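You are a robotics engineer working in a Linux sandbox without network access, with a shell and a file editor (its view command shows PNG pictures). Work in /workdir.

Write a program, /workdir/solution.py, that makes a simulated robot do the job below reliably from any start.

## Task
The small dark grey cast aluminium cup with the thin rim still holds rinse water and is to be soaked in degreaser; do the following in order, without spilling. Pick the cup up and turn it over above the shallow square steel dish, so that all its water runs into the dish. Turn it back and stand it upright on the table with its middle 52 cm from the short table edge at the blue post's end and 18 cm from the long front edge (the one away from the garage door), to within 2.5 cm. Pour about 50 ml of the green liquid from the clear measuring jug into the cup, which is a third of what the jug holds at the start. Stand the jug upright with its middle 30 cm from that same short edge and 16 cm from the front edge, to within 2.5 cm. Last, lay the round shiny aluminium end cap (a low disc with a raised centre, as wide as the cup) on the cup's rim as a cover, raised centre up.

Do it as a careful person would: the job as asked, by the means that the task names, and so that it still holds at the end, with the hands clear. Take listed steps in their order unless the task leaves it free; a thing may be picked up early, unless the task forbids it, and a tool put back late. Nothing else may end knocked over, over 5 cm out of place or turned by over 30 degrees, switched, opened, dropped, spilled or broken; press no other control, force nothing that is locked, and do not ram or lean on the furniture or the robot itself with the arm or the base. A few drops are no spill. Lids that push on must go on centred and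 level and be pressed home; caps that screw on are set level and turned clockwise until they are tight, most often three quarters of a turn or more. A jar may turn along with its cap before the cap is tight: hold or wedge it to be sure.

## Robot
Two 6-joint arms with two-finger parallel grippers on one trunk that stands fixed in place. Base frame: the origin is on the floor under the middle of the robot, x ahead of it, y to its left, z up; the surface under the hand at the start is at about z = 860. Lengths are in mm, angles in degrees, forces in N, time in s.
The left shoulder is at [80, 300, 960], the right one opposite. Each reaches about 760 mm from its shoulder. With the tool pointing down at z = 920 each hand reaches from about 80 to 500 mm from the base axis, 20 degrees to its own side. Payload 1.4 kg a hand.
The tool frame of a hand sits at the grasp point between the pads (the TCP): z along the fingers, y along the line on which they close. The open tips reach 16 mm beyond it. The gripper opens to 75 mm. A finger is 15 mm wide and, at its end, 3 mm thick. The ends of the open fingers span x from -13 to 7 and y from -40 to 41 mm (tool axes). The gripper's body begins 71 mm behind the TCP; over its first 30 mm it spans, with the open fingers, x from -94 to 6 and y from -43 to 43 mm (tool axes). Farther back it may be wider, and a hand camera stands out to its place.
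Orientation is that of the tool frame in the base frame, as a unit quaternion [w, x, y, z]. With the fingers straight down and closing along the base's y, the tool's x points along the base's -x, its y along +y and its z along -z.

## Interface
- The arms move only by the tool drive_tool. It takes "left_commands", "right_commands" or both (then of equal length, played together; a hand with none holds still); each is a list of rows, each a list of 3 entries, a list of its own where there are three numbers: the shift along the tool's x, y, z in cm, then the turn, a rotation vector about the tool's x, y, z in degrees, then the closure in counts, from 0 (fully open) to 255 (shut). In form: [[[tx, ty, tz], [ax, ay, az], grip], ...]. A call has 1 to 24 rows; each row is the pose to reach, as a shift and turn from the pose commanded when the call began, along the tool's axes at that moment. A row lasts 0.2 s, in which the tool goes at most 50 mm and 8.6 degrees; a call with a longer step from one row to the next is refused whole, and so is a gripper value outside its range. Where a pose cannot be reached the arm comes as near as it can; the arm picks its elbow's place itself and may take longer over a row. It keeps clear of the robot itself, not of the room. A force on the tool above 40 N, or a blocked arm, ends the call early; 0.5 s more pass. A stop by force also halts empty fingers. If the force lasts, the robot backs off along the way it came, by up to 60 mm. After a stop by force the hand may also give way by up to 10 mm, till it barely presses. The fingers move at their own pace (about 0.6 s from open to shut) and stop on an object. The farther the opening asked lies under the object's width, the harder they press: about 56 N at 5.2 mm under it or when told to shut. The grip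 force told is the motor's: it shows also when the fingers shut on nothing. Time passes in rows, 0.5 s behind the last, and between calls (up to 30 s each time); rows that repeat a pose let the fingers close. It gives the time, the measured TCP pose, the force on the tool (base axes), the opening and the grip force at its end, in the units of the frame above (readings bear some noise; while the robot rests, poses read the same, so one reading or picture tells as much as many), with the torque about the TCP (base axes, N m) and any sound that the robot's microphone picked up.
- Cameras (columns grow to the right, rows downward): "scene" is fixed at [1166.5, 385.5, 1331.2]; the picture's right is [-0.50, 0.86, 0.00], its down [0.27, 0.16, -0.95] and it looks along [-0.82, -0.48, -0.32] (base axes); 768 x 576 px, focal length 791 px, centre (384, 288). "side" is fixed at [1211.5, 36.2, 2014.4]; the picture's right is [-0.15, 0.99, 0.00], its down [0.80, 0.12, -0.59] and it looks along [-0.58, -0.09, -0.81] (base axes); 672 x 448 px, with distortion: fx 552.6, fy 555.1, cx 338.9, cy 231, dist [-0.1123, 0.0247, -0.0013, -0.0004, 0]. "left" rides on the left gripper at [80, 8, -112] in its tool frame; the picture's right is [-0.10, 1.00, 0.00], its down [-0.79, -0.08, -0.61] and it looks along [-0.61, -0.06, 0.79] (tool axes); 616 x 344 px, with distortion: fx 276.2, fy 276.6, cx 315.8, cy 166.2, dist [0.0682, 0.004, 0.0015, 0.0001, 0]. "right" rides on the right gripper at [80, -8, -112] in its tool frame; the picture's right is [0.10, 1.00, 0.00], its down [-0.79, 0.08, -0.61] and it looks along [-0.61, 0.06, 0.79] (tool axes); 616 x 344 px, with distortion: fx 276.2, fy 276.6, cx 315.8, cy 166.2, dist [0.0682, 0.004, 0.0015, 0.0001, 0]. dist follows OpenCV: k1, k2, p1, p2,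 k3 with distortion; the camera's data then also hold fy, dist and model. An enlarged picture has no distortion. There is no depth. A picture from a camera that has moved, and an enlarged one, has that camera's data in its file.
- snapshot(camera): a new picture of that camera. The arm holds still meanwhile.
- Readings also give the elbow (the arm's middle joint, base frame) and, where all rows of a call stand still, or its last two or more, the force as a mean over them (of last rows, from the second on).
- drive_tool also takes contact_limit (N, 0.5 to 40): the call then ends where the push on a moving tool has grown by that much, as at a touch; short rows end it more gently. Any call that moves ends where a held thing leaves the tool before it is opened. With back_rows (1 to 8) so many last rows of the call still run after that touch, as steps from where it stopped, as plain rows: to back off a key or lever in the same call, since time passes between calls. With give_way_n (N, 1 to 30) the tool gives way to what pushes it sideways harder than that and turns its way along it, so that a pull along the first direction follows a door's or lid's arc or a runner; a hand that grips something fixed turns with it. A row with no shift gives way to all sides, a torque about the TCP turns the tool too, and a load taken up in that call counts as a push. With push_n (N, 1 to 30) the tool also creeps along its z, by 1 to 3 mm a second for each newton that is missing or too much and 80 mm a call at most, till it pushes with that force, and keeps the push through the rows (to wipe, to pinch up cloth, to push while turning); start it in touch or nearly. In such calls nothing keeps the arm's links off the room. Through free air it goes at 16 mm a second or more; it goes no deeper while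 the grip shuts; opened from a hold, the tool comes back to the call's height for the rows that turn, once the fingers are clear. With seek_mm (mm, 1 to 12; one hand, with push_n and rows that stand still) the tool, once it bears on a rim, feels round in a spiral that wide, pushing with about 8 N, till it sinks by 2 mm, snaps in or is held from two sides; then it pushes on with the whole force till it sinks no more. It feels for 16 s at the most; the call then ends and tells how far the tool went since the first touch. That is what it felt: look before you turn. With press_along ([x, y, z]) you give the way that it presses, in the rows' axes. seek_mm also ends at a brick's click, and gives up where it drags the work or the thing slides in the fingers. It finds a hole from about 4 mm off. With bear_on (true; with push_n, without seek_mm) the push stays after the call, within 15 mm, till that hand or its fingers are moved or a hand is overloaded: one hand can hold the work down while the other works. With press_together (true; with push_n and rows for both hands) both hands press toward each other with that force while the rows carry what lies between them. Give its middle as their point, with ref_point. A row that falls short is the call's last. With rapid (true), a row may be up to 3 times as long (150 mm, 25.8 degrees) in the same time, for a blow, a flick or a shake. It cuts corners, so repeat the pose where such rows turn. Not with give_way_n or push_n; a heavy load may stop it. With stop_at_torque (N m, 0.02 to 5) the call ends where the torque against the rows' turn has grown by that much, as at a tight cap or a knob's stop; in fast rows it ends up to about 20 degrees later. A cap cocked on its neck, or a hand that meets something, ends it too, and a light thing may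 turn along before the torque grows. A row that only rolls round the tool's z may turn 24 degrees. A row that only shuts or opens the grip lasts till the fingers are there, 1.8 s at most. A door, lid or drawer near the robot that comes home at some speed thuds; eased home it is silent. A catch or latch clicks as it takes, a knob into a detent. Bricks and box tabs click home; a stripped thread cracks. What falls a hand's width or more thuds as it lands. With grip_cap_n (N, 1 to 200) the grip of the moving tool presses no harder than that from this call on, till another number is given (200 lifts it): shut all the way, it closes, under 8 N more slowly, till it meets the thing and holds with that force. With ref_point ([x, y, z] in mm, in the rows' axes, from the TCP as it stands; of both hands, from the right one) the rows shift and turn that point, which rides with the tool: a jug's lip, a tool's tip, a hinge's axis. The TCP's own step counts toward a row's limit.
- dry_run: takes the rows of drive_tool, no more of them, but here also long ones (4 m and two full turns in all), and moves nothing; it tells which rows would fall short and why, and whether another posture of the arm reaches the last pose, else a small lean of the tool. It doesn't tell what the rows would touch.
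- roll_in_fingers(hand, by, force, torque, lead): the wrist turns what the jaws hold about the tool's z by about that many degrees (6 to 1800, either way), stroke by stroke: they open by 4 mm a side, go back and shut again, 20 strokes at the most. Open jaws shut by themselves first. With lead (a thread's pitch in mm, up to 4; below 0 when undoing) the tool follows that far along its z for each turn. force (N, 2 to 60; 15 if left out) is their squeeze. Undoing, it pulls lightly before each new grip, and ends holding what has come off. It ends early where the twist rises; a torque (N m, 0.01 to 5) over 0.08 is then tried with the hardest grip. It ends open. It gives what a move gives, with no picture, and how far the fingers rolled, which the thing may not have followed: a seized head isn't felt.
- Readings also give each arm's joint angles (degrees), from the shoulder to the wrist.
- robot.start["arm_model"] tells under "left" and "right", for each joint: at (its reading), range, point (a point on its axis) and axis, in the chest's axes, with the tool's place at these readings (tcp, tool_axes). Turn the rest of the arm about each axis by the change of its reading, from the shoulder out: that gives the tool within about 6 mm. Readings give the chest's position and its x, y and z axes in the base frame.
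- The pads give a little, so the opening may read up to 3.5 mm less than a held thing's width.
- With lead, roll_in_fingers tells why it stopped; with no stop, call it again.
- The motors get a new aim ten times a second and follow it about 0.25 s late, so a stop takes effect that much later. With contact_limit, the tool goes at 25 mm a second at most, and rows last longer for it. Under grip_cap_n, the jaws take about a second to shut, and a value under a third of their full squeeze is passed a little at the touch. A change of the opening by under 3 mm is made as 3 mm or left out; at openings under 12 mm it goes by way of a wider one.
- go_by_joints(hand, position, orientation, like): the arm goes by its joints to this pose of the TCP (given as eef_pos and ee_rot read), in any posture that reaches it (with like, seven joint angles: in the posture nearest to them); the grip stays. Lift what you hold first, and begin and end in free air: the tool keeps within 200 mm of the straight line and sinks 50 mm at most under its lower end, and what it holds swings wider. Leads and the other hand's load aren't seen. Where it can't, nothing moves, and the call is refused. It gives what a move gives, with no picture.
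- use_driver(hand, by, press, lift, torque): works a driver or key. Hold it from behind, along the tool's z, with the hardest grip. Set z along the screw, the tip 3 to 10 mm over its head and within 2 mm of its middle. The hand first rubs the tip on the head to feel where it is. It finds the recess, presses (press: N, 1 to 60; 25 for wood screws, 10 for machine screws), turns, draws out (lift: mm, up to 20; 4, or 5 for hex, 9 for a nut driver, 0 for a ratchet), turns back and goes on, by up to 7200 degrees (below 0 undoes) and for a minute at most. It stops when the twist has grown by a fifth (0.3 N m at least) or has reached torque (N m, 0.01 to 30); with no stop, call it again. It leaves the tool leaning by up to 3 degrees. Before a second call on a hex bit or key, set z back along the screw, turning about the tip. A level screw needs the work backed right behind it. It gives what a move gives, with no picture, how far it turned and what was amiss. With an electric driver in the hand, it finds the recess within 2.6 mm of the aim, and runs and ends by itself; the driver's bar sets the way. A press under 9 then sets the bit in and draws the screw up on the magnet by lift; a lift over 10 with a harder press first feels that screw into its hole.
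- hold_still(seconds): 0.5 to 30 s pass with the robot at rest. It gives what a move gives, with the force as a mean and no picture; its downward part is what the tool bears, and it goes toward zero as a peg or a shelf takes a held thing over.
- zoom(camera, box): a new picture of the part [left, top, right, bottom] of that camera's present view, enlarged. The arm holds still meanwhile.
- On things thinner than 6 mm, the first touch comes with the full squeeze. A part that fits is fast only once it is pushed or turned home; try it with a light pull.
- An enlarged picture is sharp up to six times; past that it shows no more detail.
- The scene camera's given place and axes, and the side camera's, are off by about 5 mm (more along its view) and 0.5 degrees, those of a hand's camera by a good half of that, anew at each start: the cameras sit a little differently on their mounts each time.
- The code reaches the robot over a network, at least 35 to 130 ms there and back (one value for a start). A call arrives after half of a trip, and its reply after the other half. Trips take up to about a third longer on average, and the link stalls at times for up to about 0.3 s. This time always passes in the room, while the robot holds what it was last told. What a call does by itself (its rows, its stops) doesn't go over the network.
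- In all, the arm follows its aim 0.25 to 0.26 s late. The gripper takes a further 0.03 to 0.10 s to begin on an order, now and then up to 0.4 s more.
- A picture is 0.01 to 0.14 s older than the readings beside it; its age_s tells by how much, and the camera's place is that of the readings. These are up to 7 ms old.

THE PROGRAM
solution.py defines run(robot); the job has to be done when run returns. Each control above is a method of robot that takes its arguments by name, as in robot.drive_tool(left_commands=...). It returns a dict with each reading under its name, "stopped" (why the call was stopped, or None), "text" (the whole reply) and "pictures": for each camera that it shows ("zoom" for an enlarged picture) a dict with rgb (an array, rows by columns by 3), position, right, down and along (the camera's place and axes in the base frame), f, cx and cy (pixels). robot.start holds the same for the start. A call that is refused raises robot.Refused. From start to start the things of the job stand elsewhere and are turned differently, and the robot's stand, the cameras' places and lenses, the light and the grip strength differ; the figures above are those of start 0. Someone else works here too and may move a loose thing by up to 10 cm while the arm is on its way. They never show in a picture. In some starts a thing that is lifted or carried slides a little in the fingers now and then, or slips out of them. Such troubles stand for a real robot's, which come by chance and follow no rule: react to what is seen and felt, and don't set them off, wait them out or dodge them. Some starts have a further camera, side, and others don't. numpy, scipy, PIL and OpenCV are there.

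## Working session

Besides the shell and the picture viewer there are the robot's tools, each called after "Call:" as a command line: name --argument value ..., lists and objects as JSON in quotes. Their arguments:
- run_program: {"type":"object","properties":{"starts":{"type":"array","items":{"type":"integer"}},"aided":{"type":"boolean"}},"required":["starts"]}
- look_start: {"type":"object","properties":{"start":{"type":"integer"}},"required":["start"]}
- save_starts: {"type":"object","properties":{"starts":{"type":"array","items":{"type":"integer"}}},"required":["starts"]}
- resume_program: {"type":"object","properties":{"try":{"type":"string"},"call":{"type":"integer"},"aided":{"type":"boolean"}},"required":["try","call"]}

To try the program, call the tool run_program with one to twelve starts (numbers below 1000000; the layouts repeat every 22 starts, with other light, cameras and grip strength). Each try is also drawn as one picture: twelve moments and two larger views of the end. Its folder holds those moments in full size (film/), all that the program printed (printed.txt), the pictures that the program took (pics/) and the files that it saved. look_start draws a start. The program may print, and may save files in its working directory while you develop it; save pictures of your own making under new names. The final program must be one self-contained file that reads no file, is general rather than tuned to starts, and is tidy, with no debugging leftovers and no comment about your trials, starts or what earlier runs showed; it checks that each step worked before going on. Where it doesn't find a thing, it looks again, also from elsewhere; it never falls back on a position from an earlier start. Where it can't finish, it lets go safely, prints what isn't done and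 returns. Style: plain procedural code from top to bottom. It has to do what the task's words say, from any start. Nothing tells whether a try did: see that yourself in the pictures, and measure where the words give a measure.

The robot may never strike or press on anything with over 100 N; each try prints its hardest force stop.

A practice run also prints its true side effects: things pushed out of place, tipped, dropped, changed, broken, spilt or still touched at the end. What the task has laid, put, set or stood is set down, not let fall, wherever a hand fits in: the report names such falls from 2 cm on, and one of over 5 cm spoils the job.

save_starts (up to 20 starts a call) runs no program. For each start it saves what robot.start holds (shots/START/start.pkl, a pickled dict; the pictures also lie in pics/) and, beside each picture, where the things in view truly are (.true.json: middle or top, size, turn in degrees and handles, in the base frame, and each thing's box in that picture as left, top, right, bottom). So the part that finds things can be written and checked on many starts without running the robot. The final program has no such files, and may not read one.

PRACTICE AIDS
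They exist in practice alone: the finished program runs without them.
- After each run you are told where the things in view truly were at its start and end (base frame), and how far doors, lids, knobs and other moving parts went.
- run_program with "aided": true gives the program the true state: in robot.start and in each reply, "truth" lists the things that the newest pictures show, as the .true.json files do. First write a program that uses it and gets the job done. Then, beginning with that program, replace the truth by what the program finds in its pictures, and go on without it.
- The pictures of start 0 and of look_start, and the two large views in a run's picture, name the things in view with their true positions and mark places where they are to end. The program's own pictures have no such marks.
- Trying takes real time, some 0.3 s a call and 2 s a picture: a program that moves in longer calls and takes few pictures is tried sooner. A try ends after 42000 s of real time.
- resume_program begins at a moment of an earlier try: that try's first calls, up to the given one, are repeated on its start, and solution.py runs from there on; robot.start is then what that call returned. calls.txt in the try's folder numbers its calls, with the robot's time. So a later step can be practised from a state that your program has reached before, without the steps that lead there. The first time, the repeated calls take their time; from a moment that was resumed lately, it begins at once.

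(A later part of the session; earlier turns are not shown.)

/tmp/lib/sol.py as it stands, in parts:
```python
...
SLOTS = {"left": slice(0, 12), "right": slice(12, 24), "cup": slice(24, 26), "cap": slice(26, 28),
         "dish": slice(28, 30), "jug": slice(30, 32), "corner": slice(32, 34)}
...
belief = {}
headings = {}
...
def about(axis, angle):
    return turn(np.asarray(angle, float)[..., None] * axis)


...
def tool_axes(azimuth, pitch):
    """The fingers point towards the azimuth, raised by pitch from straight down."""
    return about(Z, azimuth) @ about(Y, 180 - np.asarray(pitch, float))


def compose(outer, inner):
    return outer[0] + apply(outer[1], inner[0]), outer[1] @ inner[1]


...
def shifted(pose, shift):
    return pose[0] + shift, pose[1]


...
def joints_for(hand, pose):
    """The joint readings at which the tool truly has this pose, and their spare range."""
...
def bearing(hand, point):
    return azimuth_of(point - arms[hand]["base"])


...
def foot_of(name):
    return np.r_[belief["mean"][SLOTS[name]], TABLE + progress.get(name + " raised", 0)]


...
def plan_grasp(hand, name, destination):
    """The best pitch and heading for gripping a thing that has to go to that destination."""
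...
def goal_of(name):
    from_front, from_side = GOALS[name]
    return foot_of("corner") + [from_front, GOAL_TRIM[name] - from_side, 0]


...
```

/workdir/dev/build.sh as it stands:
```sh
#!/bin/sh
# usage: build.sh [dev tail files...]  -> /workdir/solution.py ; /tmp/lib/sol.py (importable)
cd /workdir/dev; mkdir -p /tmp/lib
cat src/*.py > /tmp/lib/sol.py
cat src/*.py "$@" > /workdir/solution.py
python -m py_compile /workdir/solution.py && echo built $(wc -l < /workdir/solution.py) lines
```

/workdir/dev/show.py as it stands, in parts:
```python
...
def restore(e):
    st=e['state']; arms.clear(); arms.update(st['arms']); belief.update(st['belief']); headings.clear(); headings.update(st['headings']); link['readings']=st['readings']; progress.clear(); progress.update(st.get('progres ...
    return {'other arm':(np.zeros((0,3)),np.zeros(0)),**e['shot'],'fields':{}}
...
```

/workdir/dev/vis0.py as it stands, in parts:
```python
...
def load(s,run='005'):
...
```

Call:
resume_program --try "039_start129" --call 131 --aided true

```text
start 129: the program ran to its end; ended at 236 s after 16 calls; force stops 0; side effects: none; picture: runs/040_start129/film.png
truly, at the start (base frame, mm): cast filter bowl middle [555.0, 41.0, 888.0], turned 117.0 degrees; square weighing dish middle [498.0, -251.0, 866.0], turned -81.0 degrees; table front strip top [575.0, -270.0, 860.0], turned -90.0 degrees; measuring jug middle [665.0, 257.0, 932.0], turned -90.0 degrees; round bearing end cap middle [690.0, -100.0, 868.0], turned -90.0 degrees; steel spur gear middle [775.0, -405.0, 874.0], turned -90.0 degrees; set-screw shaft collar middle [750.0, -480.0, 867.0], turned -90.0 degrees
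truly, at the end (base frame, mm): cast filter bowl middle [620.0, -4.0, 888.0], turned 110.0 degrees; square weighing dish middle [498.0, -251.0, 866.0], turned -81.0 degrees; table front strip top [575.0, -270.0, 860.0], turned -90.0 degrees; measuring jug middle [713.0, 275.0, 932.0], turned 54.0 degrees; round bearing end cap middle [690.0, -100.0, 868.0], turned -90.0 degrees; bearing inner ring middle [871.0, 163.0, 892.0], turned to 0.0 degrees (shut 0.0, open 360.0); black pillow block bearing middle [873.0, 163.0, 893.0], turned -90.0 degrees; dark v-belt sheave middle [854.0, 302.0, 872.0], turned -90.0 degrees; polished stepped shaft middle [922.0, 277.0, 873.0], turned -90.0 degrees; split coupling cover middle [860.0, 426.0, 892.0], turned -90.0 degrees; long puller jaw middle [978.0, 285.0, 868.0], turned to -0.0 degrees (shut -4.0, open 45.0); short puller jaw middle [999.0, 253.0, 868.0], turned to -0.0 degrees (shut -4.0, open 45.0)
truly, parts that move: bearing inner ring turns from 0 (shut) to 360 (open) degrees: 0 at the start, 0 to 0 on the way, 0 at the end; long puller jaw turns from -4 (shut) to 45 (open) degrees: -0 at the start, -0 to -0 on the way, -0 at the end; short puller jaw turns from -4 (shut) to 45 (open) degrees: -0 at the start, -0 to -0 on the way, -0 at the end; puller forcing screw turns from 0 (shut) to 6912 (open) degrees: 1440 at the start, 1440 to 1440 on the way, 1440 at the end
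```

```bash
cd /workdir; cp dev/keep/solution_036.py solution.py; cat runs/040_start129/dev.txt; cd dev; python show.py 040_start129 4 480 0-11
```

```text
[123 226.1] a 15.70 0.90
[123 226.1]    true jug [676.0, 253.0, 944.0] -89.00 9 [[678.0, 175.0, 962.0]]
[128 226.1] b 15.70 0.90
[128 226.1]    true jug [677.0, 257.0, 952.0] -90.00 3 [[678.0, 176.0, 961.0]]
[130 229.9] c 20.60 0.00
[130 229.9]    true jug [712.0, 271.0, 932.0] 56.00 0 [[757.0, 337.0, 940.0]]
[133 231.7] d 29.60 0.10
[133 231.7]    true jug [713.0, 275.0, 932.0] 54.00 0 [[761.0, 340.0, 940.0]]
[136 234.0] e 29.60 0.10
[136 234.0]    true jug [713.0, 275.0, 932.0] 54.00 0 [[761.0, 340.0, 940.0]]
[138 235.6] f 29.60 0.00
[138 235.6]    true jug [713.0, 275.0, 932.0] 54.00 0 [[761.0, 340.0, 940.0]]
```

View /tmp/a.png

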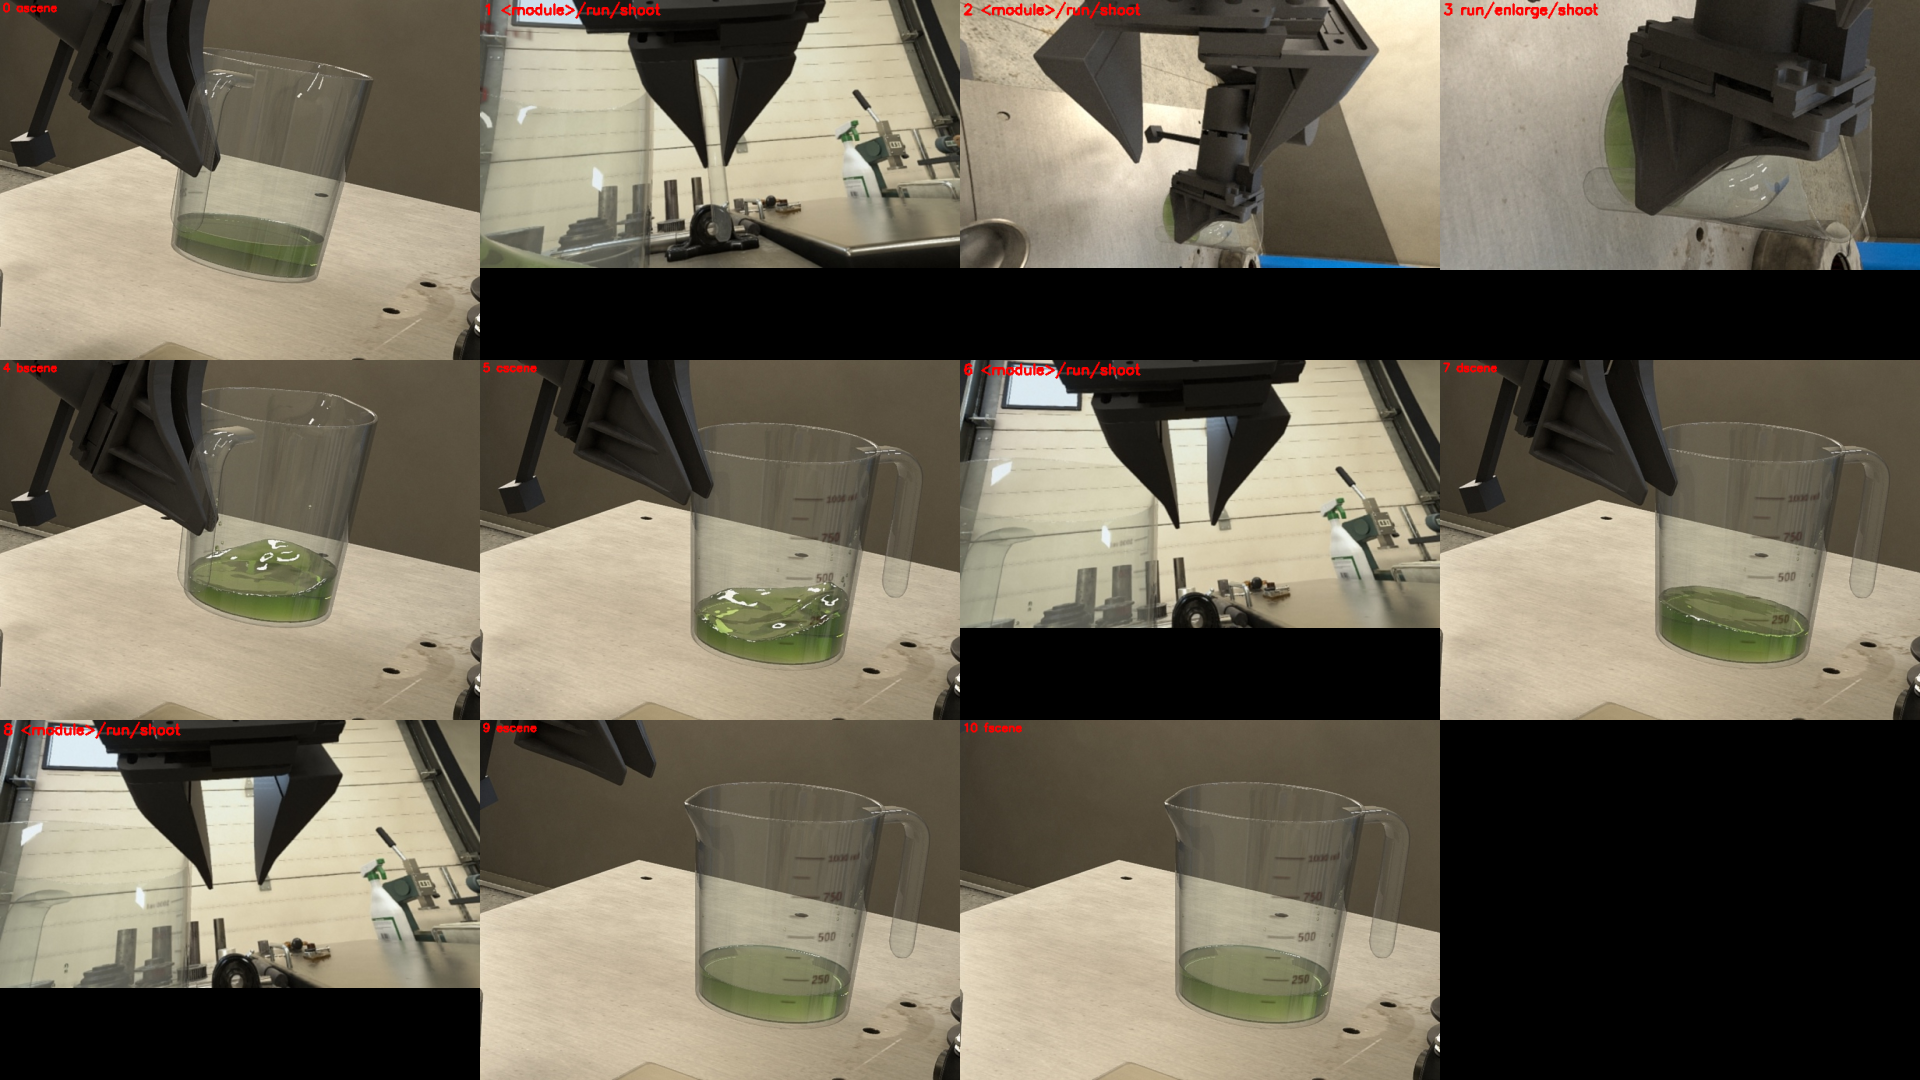

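```bash
cd /workdir/dev; ./build.sh; cat > /tmp/q.py <<'EOF'
import sys; sys.path.insert(0,'/workdir/dev')
from show import *
for run in ('039_start129','039_start128','039_start125'):
    L=pickle.load(open(f'/workdir/runs/{run}/log.pkl','rb'))['log']
    e=[e for e in L if e['shot'].get('hand')=='left' and not e['state']['arms']['right']['load'] and len(e['state']['headings'])==4 and 'look' in e['tag']][0]; restore(e); print(run,e['call'],foot_of('jug'),foot_of('cup'))
    f0=foot_of('jug').copy()
    for d in ([0,0],[40,0],[-100,0],[-100,80],[-60,-100]):
        belief['mean'][SLOTS['jug']]=f0[:2]+d; ok=[]
        for err in range(-120,121,10):
            headings['jug']=bearing('left',foot_of('jug'))+90+err
            try: plan_grasp('left','jug',goal_of('jug')); ok.append(err)
            except Trouble: pass
        print(foot_of('jug'),ok[:1],ok[-1:],len(ok),end=' rim: ')
        for pitch in (25,35,45,55):
            o=[]
            for side in (-1,1):
                facing=bearing('left',foot_of('jug'))+np.linspace(-35,35,15)
                P=compose((foot_of('jug'),about(Z,facing)),(np.array([0,side*57.5,133]),tool_axes(0,pitch)))
                o.append(min(joints_for('left',P)[1].min(),joints_for('left',shifted(P,45*Z))[1].min()))
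            print(pitch,np.round(o),end=' ')
        print()
EOF
python /tmp/q.py; grep -H "fit .* jug at" ../runs/0{29,30,31,32,39}*/dev.txt | awk -F: '{print $1}' | uniq -c | wc -l; python - <<'EOF'
import pickle,glob
for f in sorted(glob.glob('/workdir/runs/0[23]*/log.pkl')):
    try: L=pickle.load(open(f,'rb'))['log']
    except Exception as ex: continue
    Y=[]
    for e in L:
        st=e['state']
        if st['arms']['left']['load']: break
        t=st['truth'].get('measuring jug')
        if t and (not Y or abs(Y[-1][1]-t['yaw'])>3 or abs(Y[-1][0][0]-t['centre'][0])>9): Y.append((t['centre'][:2],t['yaw']))
    if len(Y)>1: print(f.split('/')[-2],Y)
EOF
```

```text
built 1728 lines
039_start129 110 [673.06 265.96 860.  ] [618.72  -3.43 860.  ]
[673.06 265.96 860.  ] [-60] [40] 11 rim: 25 [-139. -139.] 35 [-107. -107.] 45 [-76. -76.] 55 [-45. -45.] 
[713.06 265.96 860.  ] [-60] [30] 10 rim: 25 [-174. -174.] 35 [-140. -140.] 45 [-107. -107.] 55 [-75. -75.] 
[573.06 265.96 860.  ] [-70] [60] 14 rim: 25 [-60. -60.] 35 [-33. -33.] 45 [-10. -10.] 55 [30. 28.] 
[573.06 345.96 860.  ] [-70] [60] 14 rim: 25 [-60. -60.] 35 [-34. -34.] 45 [-10. -10.] 55 [29. 27.] 
[613.06 165.96 860.  ] [-60] [50] 12 rim: 25 [-101. -101.] 35 [-72. -72.] 45 [-43. -43.] 55 [-15. -15.] 
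039_start128 114 [588.55 310.86 860.  ] [520.97  55.91 860.  ]
[588.55 310.86 860.  ] [-70] [60] 14 rim: 25 [-70. -70.] 35 [-43. -43.] 45 [-16. -16.] 55 [25. 24.] 
[628.55 310.86 860.  ] [-70] [50] 13 rim: 25 [-101. -101.] 35 [-72. -72.] 45 [-43. -43.] 55 [-14. -14.] 
[488.55 310.86 860.  ] [-60] [70] 14 rim: 25 [-2. -2.] 35 [18. 18.] 45 [34. 34.] 55 [47. 48.] 
[488.55 390.86 860.  ] [-60] [70] 14 rim: 25 [-10. -10.] 35 [17. 17.] 45 [33. 33.] 55 [47. 48.] 
[528.55 210.86 860.  ] [-60] [40] 11 rim: 25 [-34. -34.] 35 [-10. -10.] 45 [28. 28.] 55 [47. 47.] 
039_start125 113 [646.04 205.93 860.  ] [572.95 -52.85 860.  ]
[646.04 205.93 860.  ] [-70] [50] 13 rim: 25 [-121. -122.] 35 [-91. -91.] 45 [-61. -61.] 55 [-31. -31.] 
[686.04 205.93 860.  ] [-60] [40] 11 rim: 25 [-156. -156.] 35 [-123. -123.] 45 [-91. -91.] 55 [-60. -60.] 
[546.04 205.93 860.  ] [-60] [60] 13 rim: 25 [-47. -47.] 35 [-21. -21.] 45 [21. 21.] 55 [43. 42.] 
[546.04 285.93 860.  ] [-60] [60] 13 rim: 25 [-41. -41.] 35 [-16. -16.] 45 [26. 26.] 55 [46. 46.] 
[586.04 105.93 860.  ] [-70] [50] 13 rim: 25 [-95. -95.] 35 [-66. -66.] 45 [-37. -37.] 55 [-4. -4.] 
26
039_start129 [([665.0, 257.0], -90.0), ([697.0, 258.0], -18.0)]
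```

```bash
cd /workdir/dev; ls; ls src keep; cat build.sh; cat ed.py; cat src/70*
```

```text
aik.py
base.py
build.sh
c_all.py
c_fit.py
c_fit2.py
c_fit3.py
c_fit4.py
c_gather.py
c_tcp.py
e1.py
e2.py
e3.py
e4.py
ed.py
geo1.py
geo2.py
geo3.py
geo4.py
geo5.py
hooks.py
j_fill.py
j_head.py
j_head2.py
j_head3.py
j_head4.py
j_head5.py
j_seat.py
keep
manh.py
off.py
ortho.py
pics.py
piv.py
piv2.py
piv3.py
raw.py
replay.py
search1.py
search2.py
show.py
sm.py
sp.py
src
t_all.py
t_cal.py
t_cap.py
t_dose.py
t_find.py
t_gather.py
t_jl.py
t_jug.py
t_kin.py
t_lev.py
t_ortho.py
t_plan.py
t_seat.py
t_sv.py
t_t2.py
t_t3.py
t_t4.py
t_t5.py
t_t6.py
t_tongue.py
t_trav.py
t_vis.py
t_watch.py
tile.py
v
vis0.py
x1.py
x2.py
x20.py
x21.py
x3.py
x4.py
x5.py
x6.py
x7.py
x8.py
x9.py
keep:
q8.py
q9.py
solution_033.py
solution_035.py
solution_036.py
sp.py
src_019
src_029
src_030
src_033
src_035
src_036

src:
10_head.py
20_arm.py
30_see.py
40_find.py
50_hold.py
60_pour.py
70_job.py
#!/bin/sh
# usage: build.sh [dev tail files...]  -> /workdir/solution.py ; /tmp/lib/sol.py (importable)
cd /workdir/dev; mkdir -p /tmp/lib
cat src/*.py > /tmp/lib/sol.py
cat src/*.py "$@" > /workdir/solution.py
python -m py_compile /workdir/solution.py && echo built $(wc -l < /workdir/solution.py) lines
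def sub(f,a,b,n=1):
    f=f if '.' in f else __import__('glob').glob(f'/workdir/dev/src/{f}*')[0]
    s=open(f).read(); assert s.count(a)==n,(f,a,s.count(a)); open(f,'w').write(s.replace(a,b))
def func(f,name,new):
    """replace a top-level function (or delete it with '')"""
    import re
    f=f if '.' in f else __import__('glob').glob(f'/workdir/dev/src/{f}*')[0]
    s=open(f).read(); a=s.index(f'def {name}('); m=re.search(r'\n\n\n(?=\S)',s[a:]); b=a+m.end() if m else len(s)
    new=new.strip('\n'); open(f,'w').write(s[:a]+(new+('\n\n\n' if m else '\n') if new else '')+s[b:])


# ---------------------------------------------------------------- the job

def goal_of(name):
    from_front, from_side = GOALS[name]
    return foot_of("corner") + [from_front, GOAL_TRIM[name] - from_side, 0]


def at_goal(name):
    return length(foot_of(name) - goal_of(name)) < 15


def review(next_up=None):
    """Check where all things stand, as someone may have moved them."""
    for name in sorted(WATCHER, key=lambda name: name == next_up):
        confirm(WATCHER[name], name)
        if WATCHER[name] == "left":
            park("left")


def empty_cup():
    pick_up("right", "cup", goal_of("cup"))
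    travel("right", tipping("right", plan_emptying("right"), 0.0), CARRY_PACE)
    watch("left", foot_of("dish"))
    if not sight("left", "dish"):
        raise Trouble("the dish is not where it was")
    if not check_seat("right"):
        raise Trouble("the cup does not sit well in the fingers")
    way = plan_emptying("right")
    tip("right", way, 30, 0.3)
    settle("right")
    tilts = np.linspace(30, way["tilts"][-1], 25)
    tip_briskly("right", way, tilts[1:])
    link["robot"].hold_still(seconds=2)
    check_seat("right")
    if tilt_of(held_pose("right")[1]) < 100:
        raise Trouble("the cup has not turned over")
    tip_briskly("right", way, tilts[-2::-1])
    right_again("right")
    park("left")


def stand(name):
    """Stand a thing at its goal, unless it is there already."""
    hand = CARRIER[name]
    if arms[hand]["load"] is None:
        if at_goal(name):
            return
        park(OTHER[hand])
        pick_up(hand, name, goal_of(name))
    set_down(hand, free_spot(name, goal_of(name), 9))
    park(OTHER[hand])
    confirm(hand, name)
    park(hand)
    if not at_goal(name):
        raise Trouble(f"the {name} does not stand at its goal")


def tip_to_brink(way):
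    """Tip the jug till it nearly pours, checking its seat on the way. Gives the way that fits that seat.

    The dose hangs on the tilt, so the middle one of the last three sightings sets it.
    """
    turns = []
    for tilt in (0, 35, 50) + 3 * (BRINK - 3,):
        tip("left", way, tilt, 0.3 if tilt < 40 else 0.15)
        settle("left")
        if not check_seat("left"):
            raise Trouble("the jug does not sit well in the fingers")
        seat = arms["left"]["load"][1]
        turns.append(seat[1])
        way = plan_pouring("left", [way["direction"]])
    middle = sorted(turns[-3:], key=lambda axes: tilt_of(true_pose("left")[1] @ axes))[1]
    arms["left"]["load"] = "jug", swung(seat, middle, JUG_MIDDLE)
    way = plan_pouring("left", [way["direction"]])
    tip("left", way, BRINK, 0.1)
    return way


def pour_once(way, leeway):
    """Tip the jug over the cup for what is still missing, and measure what the cup then holds.

    A short pour puts the onset of the next one later, by at most the leeway.
    """
    if not sight("right", "cup"):
        raise Trouble("the cup is not where it was")
    way = tip_to_brink(way)
    before, onset = progress.get("poured", 0), progress.get("onset", ONSET)
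    tilt = min(onset + (before + (DOSE_ML - 2 - before) / SHARE) / ML_PER_DEGREE, way["tilts"][-1])
    progress["poured"] = DOSE_ML - 2
    tip_briskly("left", way, np.r_[BRINK + (tilt - BRINK) * eased(8), [tilt] * 6,
                                   tilt + (BRINK - 5 - tilt) * eased(8)])
    right_again("left")
    after = measure_liquid("right")
    if after is None:
        watch("right", foot_of("cup") + 30 * Z, elevation=55, distance=280, floor=100)
        after = measure_liquid("right")
    if after is not None:
        onset_seen = tilt - (before + (after - before) / SHARE) / ML_PER_DEGREE
        progress.update(poured=after, onset=min(onset_seen, onset + leeway))


def dose():
    if progress.get("poured", 0) > ENOUGH_ML:
        return
    review("jug")
    stand("cup")
    park("right")
    pick_up("left", "jug", goal_of("jug"))
    park("right")
    way = plan_pouring("left", bearing("left", foot_of("cup")) + np.arange(40.0, 121, 10))
    travel("left", tipping("left", way, 0.0), CARRY_PACE)
    settle("left")
    for leeway in (0.4, 1.5, 4, 4):
        swept = room_taken("left", tipping("left", way, np.linspace(0, 80, 8)))
        at_brink = compose(tipping("left", way, BRINK), arms["left"]["load"][1])
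        both = np.vstack([hull_points("jug", at_brink)[::2], hull_points("cup", pose_of("cup"))])
        watch("right", foot_of("cup") + HEIGHT["cup"] * Z, way["direction"] + 70, 48, 300, 100, swept, both)
        pour_once(way, leeway)
        if progress["poured"] > ENOUGH_ML:
            return
    raise Trouble("too little liquid has run into the cup")


def watch_rim():
    """Bring the left camera to where it sees the cup's rim across the right camera's view."""
    rim = foot_of("cup") + HEIGHT["cup"] * Z
    watch("left", rim, bearing("right", rim) - 80, 35, 300, 120)


def cap_offset(cap):
    """How far a cap near that pose is off the cup's middle, or None if that cannot be seen.

    Each hand camera tells the part that lies across its view.
    """
    ways, amounts = [], []
    both = np.vstack([hull_points("cup", pose_of("cup")), hull_points("cap", cap)])
    for hand in HANDS:
        close = enlarge(look(hand), both, 18)
        wall, wall_quality, _ = fit(close, wall_outline, pose_of("cup"), [5, 5, 3, 0, 0, 0])
        near = shifted(cap, wall[0] - foot_of("cup"))
        lid, lid_quality, _ = fit(close, cap_outline, near, [4, 4, 3, 1, 2, 0], 2000)
        if wall_quality < GOOD_FIT["cup"] or lid_quality < GOOD_FIT["cap"]:
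            return None
        ways.append(level(azimuth_of(wall[0] - eye_pose(close)[0]) + 90))
        amounts.append(ways[-1] @ (lid[0] - wall[0]))
    return np.linalg.pinv(ways) @ amounts


def covered():
    offset = cap_offset(pose_of("cap"))
    return offset is not None and length(offset) < 5


def cover_cup():
    if progress.get("cap raised"):
        watch("right", foot_of("cap"))
        watch_rim()
        if covered():
            return
    review("cap")
    stand("cup")
    stand("jug")
    pick_up("right", "cap", foot_of("cup") + HEIGHT["cup"] * Z)
    upright = plan_landing("right", foot_of("cup") + HEIGHT["cup"] * Z, ("cup",))
    travel("right", resting("right", foot_of("cup") + (HEIGHT["cup"] + 22) * Z, upright), CARRY_PACE)
    if not (check_seat("right") and sight("right", "cup")):
        raise Trouble("the cap is not seen above the cup")
    rim = foot_of("cup") + HEIGHT["cup"] * Z
    watch_rim()
    for _ in range(4):
        go_straight("right", resting("right", rim + 2 * Z, upright), 0.1)
        settle("right")
        offset = cap_offset(held_pose("right"))
        if offset is None or length(offset) < 1.5:
            break
        rim[:2] = (held_pose("right")[0] - offset)[:2]
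    let_go("right")
    if not covered():
        raise Trouble("the cap does not lie on the middle of the cup's rim")


def free_hand(hand):
    """Bring a hand up from the table, with what it still holds upright."""
    arm = arms[hand]
    if arm["load"] and not in_fingers(hand):
        let_go(hand)
    elif arm["way"]:
        right_again(hand)
    elif not arm["load"] and aimed_pose(hand)[0][2] < TABLE + 100:
        with suppress(Trouble):
            back_off(hand)
    if not arm["load"]:
        rise(hand)


def recover():
    """Get back to empty hands and known places."""
    for hand in HANDS:
        free_hand(hand)
    for hand in HANDS:
        if arms[hand]["load"]:
            held = arms[hand]["load"][0]
            for name in set(WATCHER) - {held}:
                with suppress(Trouble):
                    confirm(OTHER[hand], name)
            park(OTHER[hand])
            set_down(hand, free_spot(held, foot_of(held) * [1, 1, 0] + TABLE * Z, 90))
    park_both()
    if len(headings) == len(WATCHER):
        review()


def attempt(step):
    """Try a step a few times, and tell whether it has worked."""
    for count in range(4):
        try:
            if count:
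                recover()
            step()
            return True
        except (Trouble, link["robot"].Refused) as trouble:
            print(f"Trouble: {trouble}.")
    return False


def give_up():
    """Lower what is held onto the table, let go and bring the hands clear."""
    for hand in HANDS:
        with suppress(Trouble, link["robot"].Refused):
            free_hand(hand)
        with suppress(Trouble, link["robot"].Refused):
            if arms[hand]["load"]:
                name, (foot, axes) = arms[hand]["load"][0], held_pose(hand)
                spot = free_spot(name, foot * [1, 1, 0] + TABLE * Z, 120)
                travel(hand, holding(hand, (spot + 20 * Z, axes)), CARRY_PACE)
                go_straight(hand, holding(hand, (spot - 3 * Z, axes)), 0.1)
                let_go(hand)
            park(hand)


def run(robot):
    set_up(robot)
    steps = [("finding the things", survey),
             ("emptying the cup", empty_cup),
             ("standing the cup at its place", lambda: stand("cup")),
             ("pouring the degreaser", dose),
             ("standing the jug at its place", lambda: stand("jug")),
             ("covering the cup", cover_cup),
             ("bringing the hands clear", park_both)]
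    for number, (_, step) in enumerate(steps):
        if not attempt(step):
            give_up()
            print("Not done:", ", ".join(words for words, _ in steps[number:]) + ".")
            return
    print(f"Done. The cup holds about {progress['poured']:.0f} ml.")
```

```bash
cd /workdir/dev; cat src/50*; cat x21.py
```

```text
# ---------------------------------------------------------------- picking up and setting down

def held_pose(hand):
    return compose(true_pose(hand), arms[hand]["load"][1])


def holding(hand, pose):
    """The tool's pose that brings the held thing to a pose."""
    return compose(pose, inverse(arms[hand]["load"][1]))


def resting(hand, foot, upright):
    """The tool's pose that brings the held thing down on a spot, leaning if the arm's reach needs it."""
    name, seat = arms[hand]["load"]
    axes = pitched(hand, holding(hand, (foot, upright)), MOST_LEAN)[1] @ seat[1]
    return holding(hand, (foot + SOLIDS[name][0][2] * length(axes[:2, 2]) * Z, axes))


def in_fingers(hand):
    least, most = HELD[arms[hand]["load"][0]]
    return least < opening(hand) < most


def check_seat(hand):
    """Measure how the held thing sits in the fingers, and tell whether it is still held well.

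    The jug is seen by the other hand's camera. A fit that has the thing slide upwards is not believed.
    """
    arm = arms[hand]
    name = arm["load"][0]
    if not in_fingers(hand):
        raise Trouble(f"the {name} is not between the fingers")
    shot = look(OTHER[hand] if name == "jug" else hand)
    outline, doubt = OUTLINES[name], np.array(SEAT_DOUBT[name])
    firm, pivot = compose(true_pose(hand), arm["firm seat"]), inverse(arm["firm seat"])[0]
    slide = LIKELY_SLIDE[name] * np.eye(6)[2]
    slid = fit(shot, outline, shifted(held_pose(hand), -slide[:3]), 3 * doubt + slide, 2000, pivot=pivot)[0]
    close = enlarge(shot, np.vstack([hull_points(name, firm), hull_points(name, slid)]), 12)
    firm, slid = (fit(close, outline, pose, doubt, 2000, pivot=pivot) for pose in (firm, slid))
    if swung(slid[0], firm[0][1], pivot)[0][2] > firm[0][0][2] + 15:
        slid = firm
    has_slid = slid[1] > firm[1] + 0.07
    chosen = slid if has_slid else firm
    if name == "jug":
        start = swung(chosen[0], better(firm, slid)[0][1], JUG_MIDDLE)
        chosen = better(chosen, fit(close, outline, start, doubt / 2, 2000, pivot=JUG_MIDDLE))
    pose, quality, seen = chosen
    if quality < GOOD_FIT[name] or seen < LEAST_SEEN:
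        return False
    arm["load"] = name, compose(inverse(true_pose(hand)), pose)
    if has_slid:
        arm["firm seat"] = arm["load"][1]
    return abs(inverse(arm["load"][1])[0][2] - arm["grip height"]) < MOST_SLIDE[name]


def grasp_on(name, pitch):
    """The tool's pose in the thing's own frame when it grips it."""
    axes = tool_axes(-94 if name == "jug" else 0, pitch)
    if name == "cap":
        return np.array([1, 0, CAP_FLANGE]) - apply(axes, [7, 0, 16]), axes
    return np.broadcast_to([-95.0, -4, 72] if name == "jug" else [3.0, 0, 36], axes.shape[:-1]), axes


def ease(hand, name, pose, skip, backs):
    """How much room the hand has on its straight way to a pose, in the joints and on the table.

    The cap needs a steady hand, and so more room in the joints.
    """
    rooms = []
    for back in backs:
        near = pitched(hand, shifted(pose, 8 * Z - back * pose[1][..., 2]), MOST_LEAN)
        spare = joints_for(hand, near)[1] * (0.5 if name == "cap" else 1.5)
        lean = np.abs(tilt_of(near[1]) - tilt_of(pose[1]))
        rooms.append(np.minimum(spare, hand_gap(hand, near, WIDE[name], skip)) - 0.4 * lean)
    return np.min(rooms, axis=0)


def plan_grasp(hand, name, destination):
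    """The best pitch and heading for gripping a thing that has to go to that destination."""
    pitches = np.array(PITCHES[name], float)[:, None]
    sides = np.arange(-45.0, 46, 5)
    grasp = grasp_on(name, pitches + 0 * sides)
    facing = bearing(hand, foot_of(name)) + sides if name != "jug" else headings[name] + 0 * sides
    room = ease(hand, name, compose((foot_of(name), about(Z, facing)), grasp), (name,), (0, 40, 80, 120))
    facing_there = bearing(hand, destination) + sides + (90 if name == "jug" else 0)
    there = compose((destination, about(Z, facing_there)), grasp)
    room = np.minimum(room, ease(hand, name, there, (name, "cup"), (0, 40)).max(1)[:, None])
    merit = np.minimum(room, 14) - 0.05 * np.abs(sides) - 0.1 * np.abs(pitches - pitches[0])
    row, column = np.unravel_index(merit.argmax(), merit.shape)
    if room[row, column] < -3:
        raise Trouble(f"there is no room to grip the {name}")
    return pitches[row, 0], facing[column]


def watch_jug(foot):
    watch("right", foot + 80 * Z, 95, 35, 400, keep_off=room_taken("left", true_pose("left")))


def pick_up(hand, name, destination):
    pitch, facing = plan_grasp(hand, name, destination)
    grasp = grasp_on(name, pitch)
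    set_grip(hand, WIDE[name])
    for back in (120, 55, 0):
        upright = about(Z, headings[name] if name == "jug" else facing)
        tool = compose((foot_of(name), upright), grasp)
        pose = shifted(tool, 10 * Z * (name == "cap") - back * tool[1][:, 2])
        if back == 120:
            travel(hand, pose)
        else:
            go_straight(hand, pose, 0.5)
        settle(hand)
        if (back or name != "jug") and not sight(hand, name):
            raise Trouble(f"the {name} is not where it was")
    if name == "cap":
        set_grip(hand, 54)
        go_straight(hand, compose((foot_of(name) - 6 * Z, upright), grasp), 0.1)
    set_grip(hand, 0)
    seat = compose(inverse(true_pose(hand)), (foot_of(name), upright))
    arms[hand].update({"load": (name, seat), "firm seat": seat, "grip height": grasp[0][2]})
    if not in_fingers(hand):
        raise Trouble(f"the fingers have missed the {name}")
    if name == "jug":
        watch_jug(foot_of(name))
    elif check_seat(hand):
        arms[hand]["firm seat"] = arms[hand]["load"][1]
    go_straight(hand, shifted(true_pose(hand), (CARRY_ROOM[name] + 2) * Z), 0.2)
    loosen(hand, LOAD_DOUBT[name] * np.array([0, 0.3, 0.3, 1, 1, 1, 0, 0, 0, 0, 0, 0]))
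    settle(hand)
    if not check_seat(hand):
        lower(hand, foot_of(name), upright)
        raise Trouble(f"the {name} has not come up well with the fingers")


def plan_landing(hand, foot, skip=()):
    """The axes with which the held thing is best set down there."""
    name = arms[hand]["load"][0]
    sides = np.arange(-45.0, 46, 5)
    facing = sides + (headings[name] if name == "jug" else bearing(hand, foot))
    room = ease(hand, name, holding(hand, (foot, about(Z, facing))), skip, (0, 40, 80))
    return about(Z, facing[(np.minimum(room, 14) - 0.05 * np.abs(sides)).argmax()])


def free_spot(name, wished, most):
    """The place nearest to a wished one, and at most so far off, where a thing has room to stand."""
    offsets = np.vstack([reach * level(np.arange(0.0, 360, 30)) for reach in np.linspace(0, most, 7)])
    room = gap_to_things((wished + offsets)[:, None], SOLIDS[name][0][2], (name,))
    room = np.minimum(room, wished[0] + offsets[:, 0] - foot_of("corner")[0] - 70)
    best = (np.minimum(room, 30) - 10 * length(offsets) / most).argmax()
    if room[best] < 3:
        raise Trouble(f"there is no room to stand the {name}")
    return wished + offsets[best]


def let_go(hand):
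    name, pose = arms[hand]["load"][0], held_pose(hand)
    arms[hand].update(load=None, way=None)
    if name == "cap":
        progress["cap raised"] = HEIGHT["cup"] * (length((pose[0] - foot_of("cup"))[:2]) < 30)
    set_grip(hand, min(opening(hand) + 5, 75))
    if name == "cap":
        go_straight(hand, shifted(aimed_pose(hand), 22 * Z), 0.2)
    set_grip(hand, WIDE[name])
    forget(name, pose[0])
    headings[name] = azimuth_of(pose[1][:, 0])
    back_off(hand)


def back_off(hand):
    tool = aimed_pose(hand)
    go_straight(hand, shifted(tool, 4 * Z - 60 * tool[1][:, 2]), 0.4)


def lower(hand, foot, upright):
    go_straight(hand, resting(hand, foot - 4 * Z, upright), 0.08)
    relax(hand)
    let_go(hand)


def set_down(hand, foot):
    name = arms[hand]["load"][0]
    upright = plan_landing(hand, foot)
    travel(hand, resting(hand, foot + (CARRY_ROOM[name] + 4) * Z, upright), CARRY_PACE)
    if name == "jug":
        watch_jug(foot)
    check_seat(hand)
    go_straight(hand, resting(hand, foot + 10 * Z, upright), 0.2)
    settle(hand)
    check_seat(hand)
    lower(hand, foot, upright)


def run(robot):
    revive(robot,'039_start129',53); R=link['robot']; link['readings']=robot.start
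    for h in HANDS: arms[h].update(commanded=read_pose(h),slack=np.zeros(6),push=np.zeros(6))
    seat=inverse(grasp_on('jug',66.0)); arms['left'].update({'load':('jug',seat),'firm seat':seat,'grip height':72,'grip':255})
    def show(tag):
        extra('scene',foot_of('jug')+70*Z,130,tag); say(tag,opening('left'),link['readings']['left_finger_force']); tr('jug')
    try:
        show('a'); shoot('left'); k=shoot('right'); enlarge(k,hull_points('jug',pose_of('jug')),20)
        R.hold_still(seconds=1); show('b')
        set_grip('left',20.7); show('c'); shoot('left')
        set_grip('left',30); show('d'); shoot('left')
        back_off('left'); show('e')
        rise('left'); show('f')
    except Trouble as e: say('TROUBLE',e); print(e)
    finally: dump()
```

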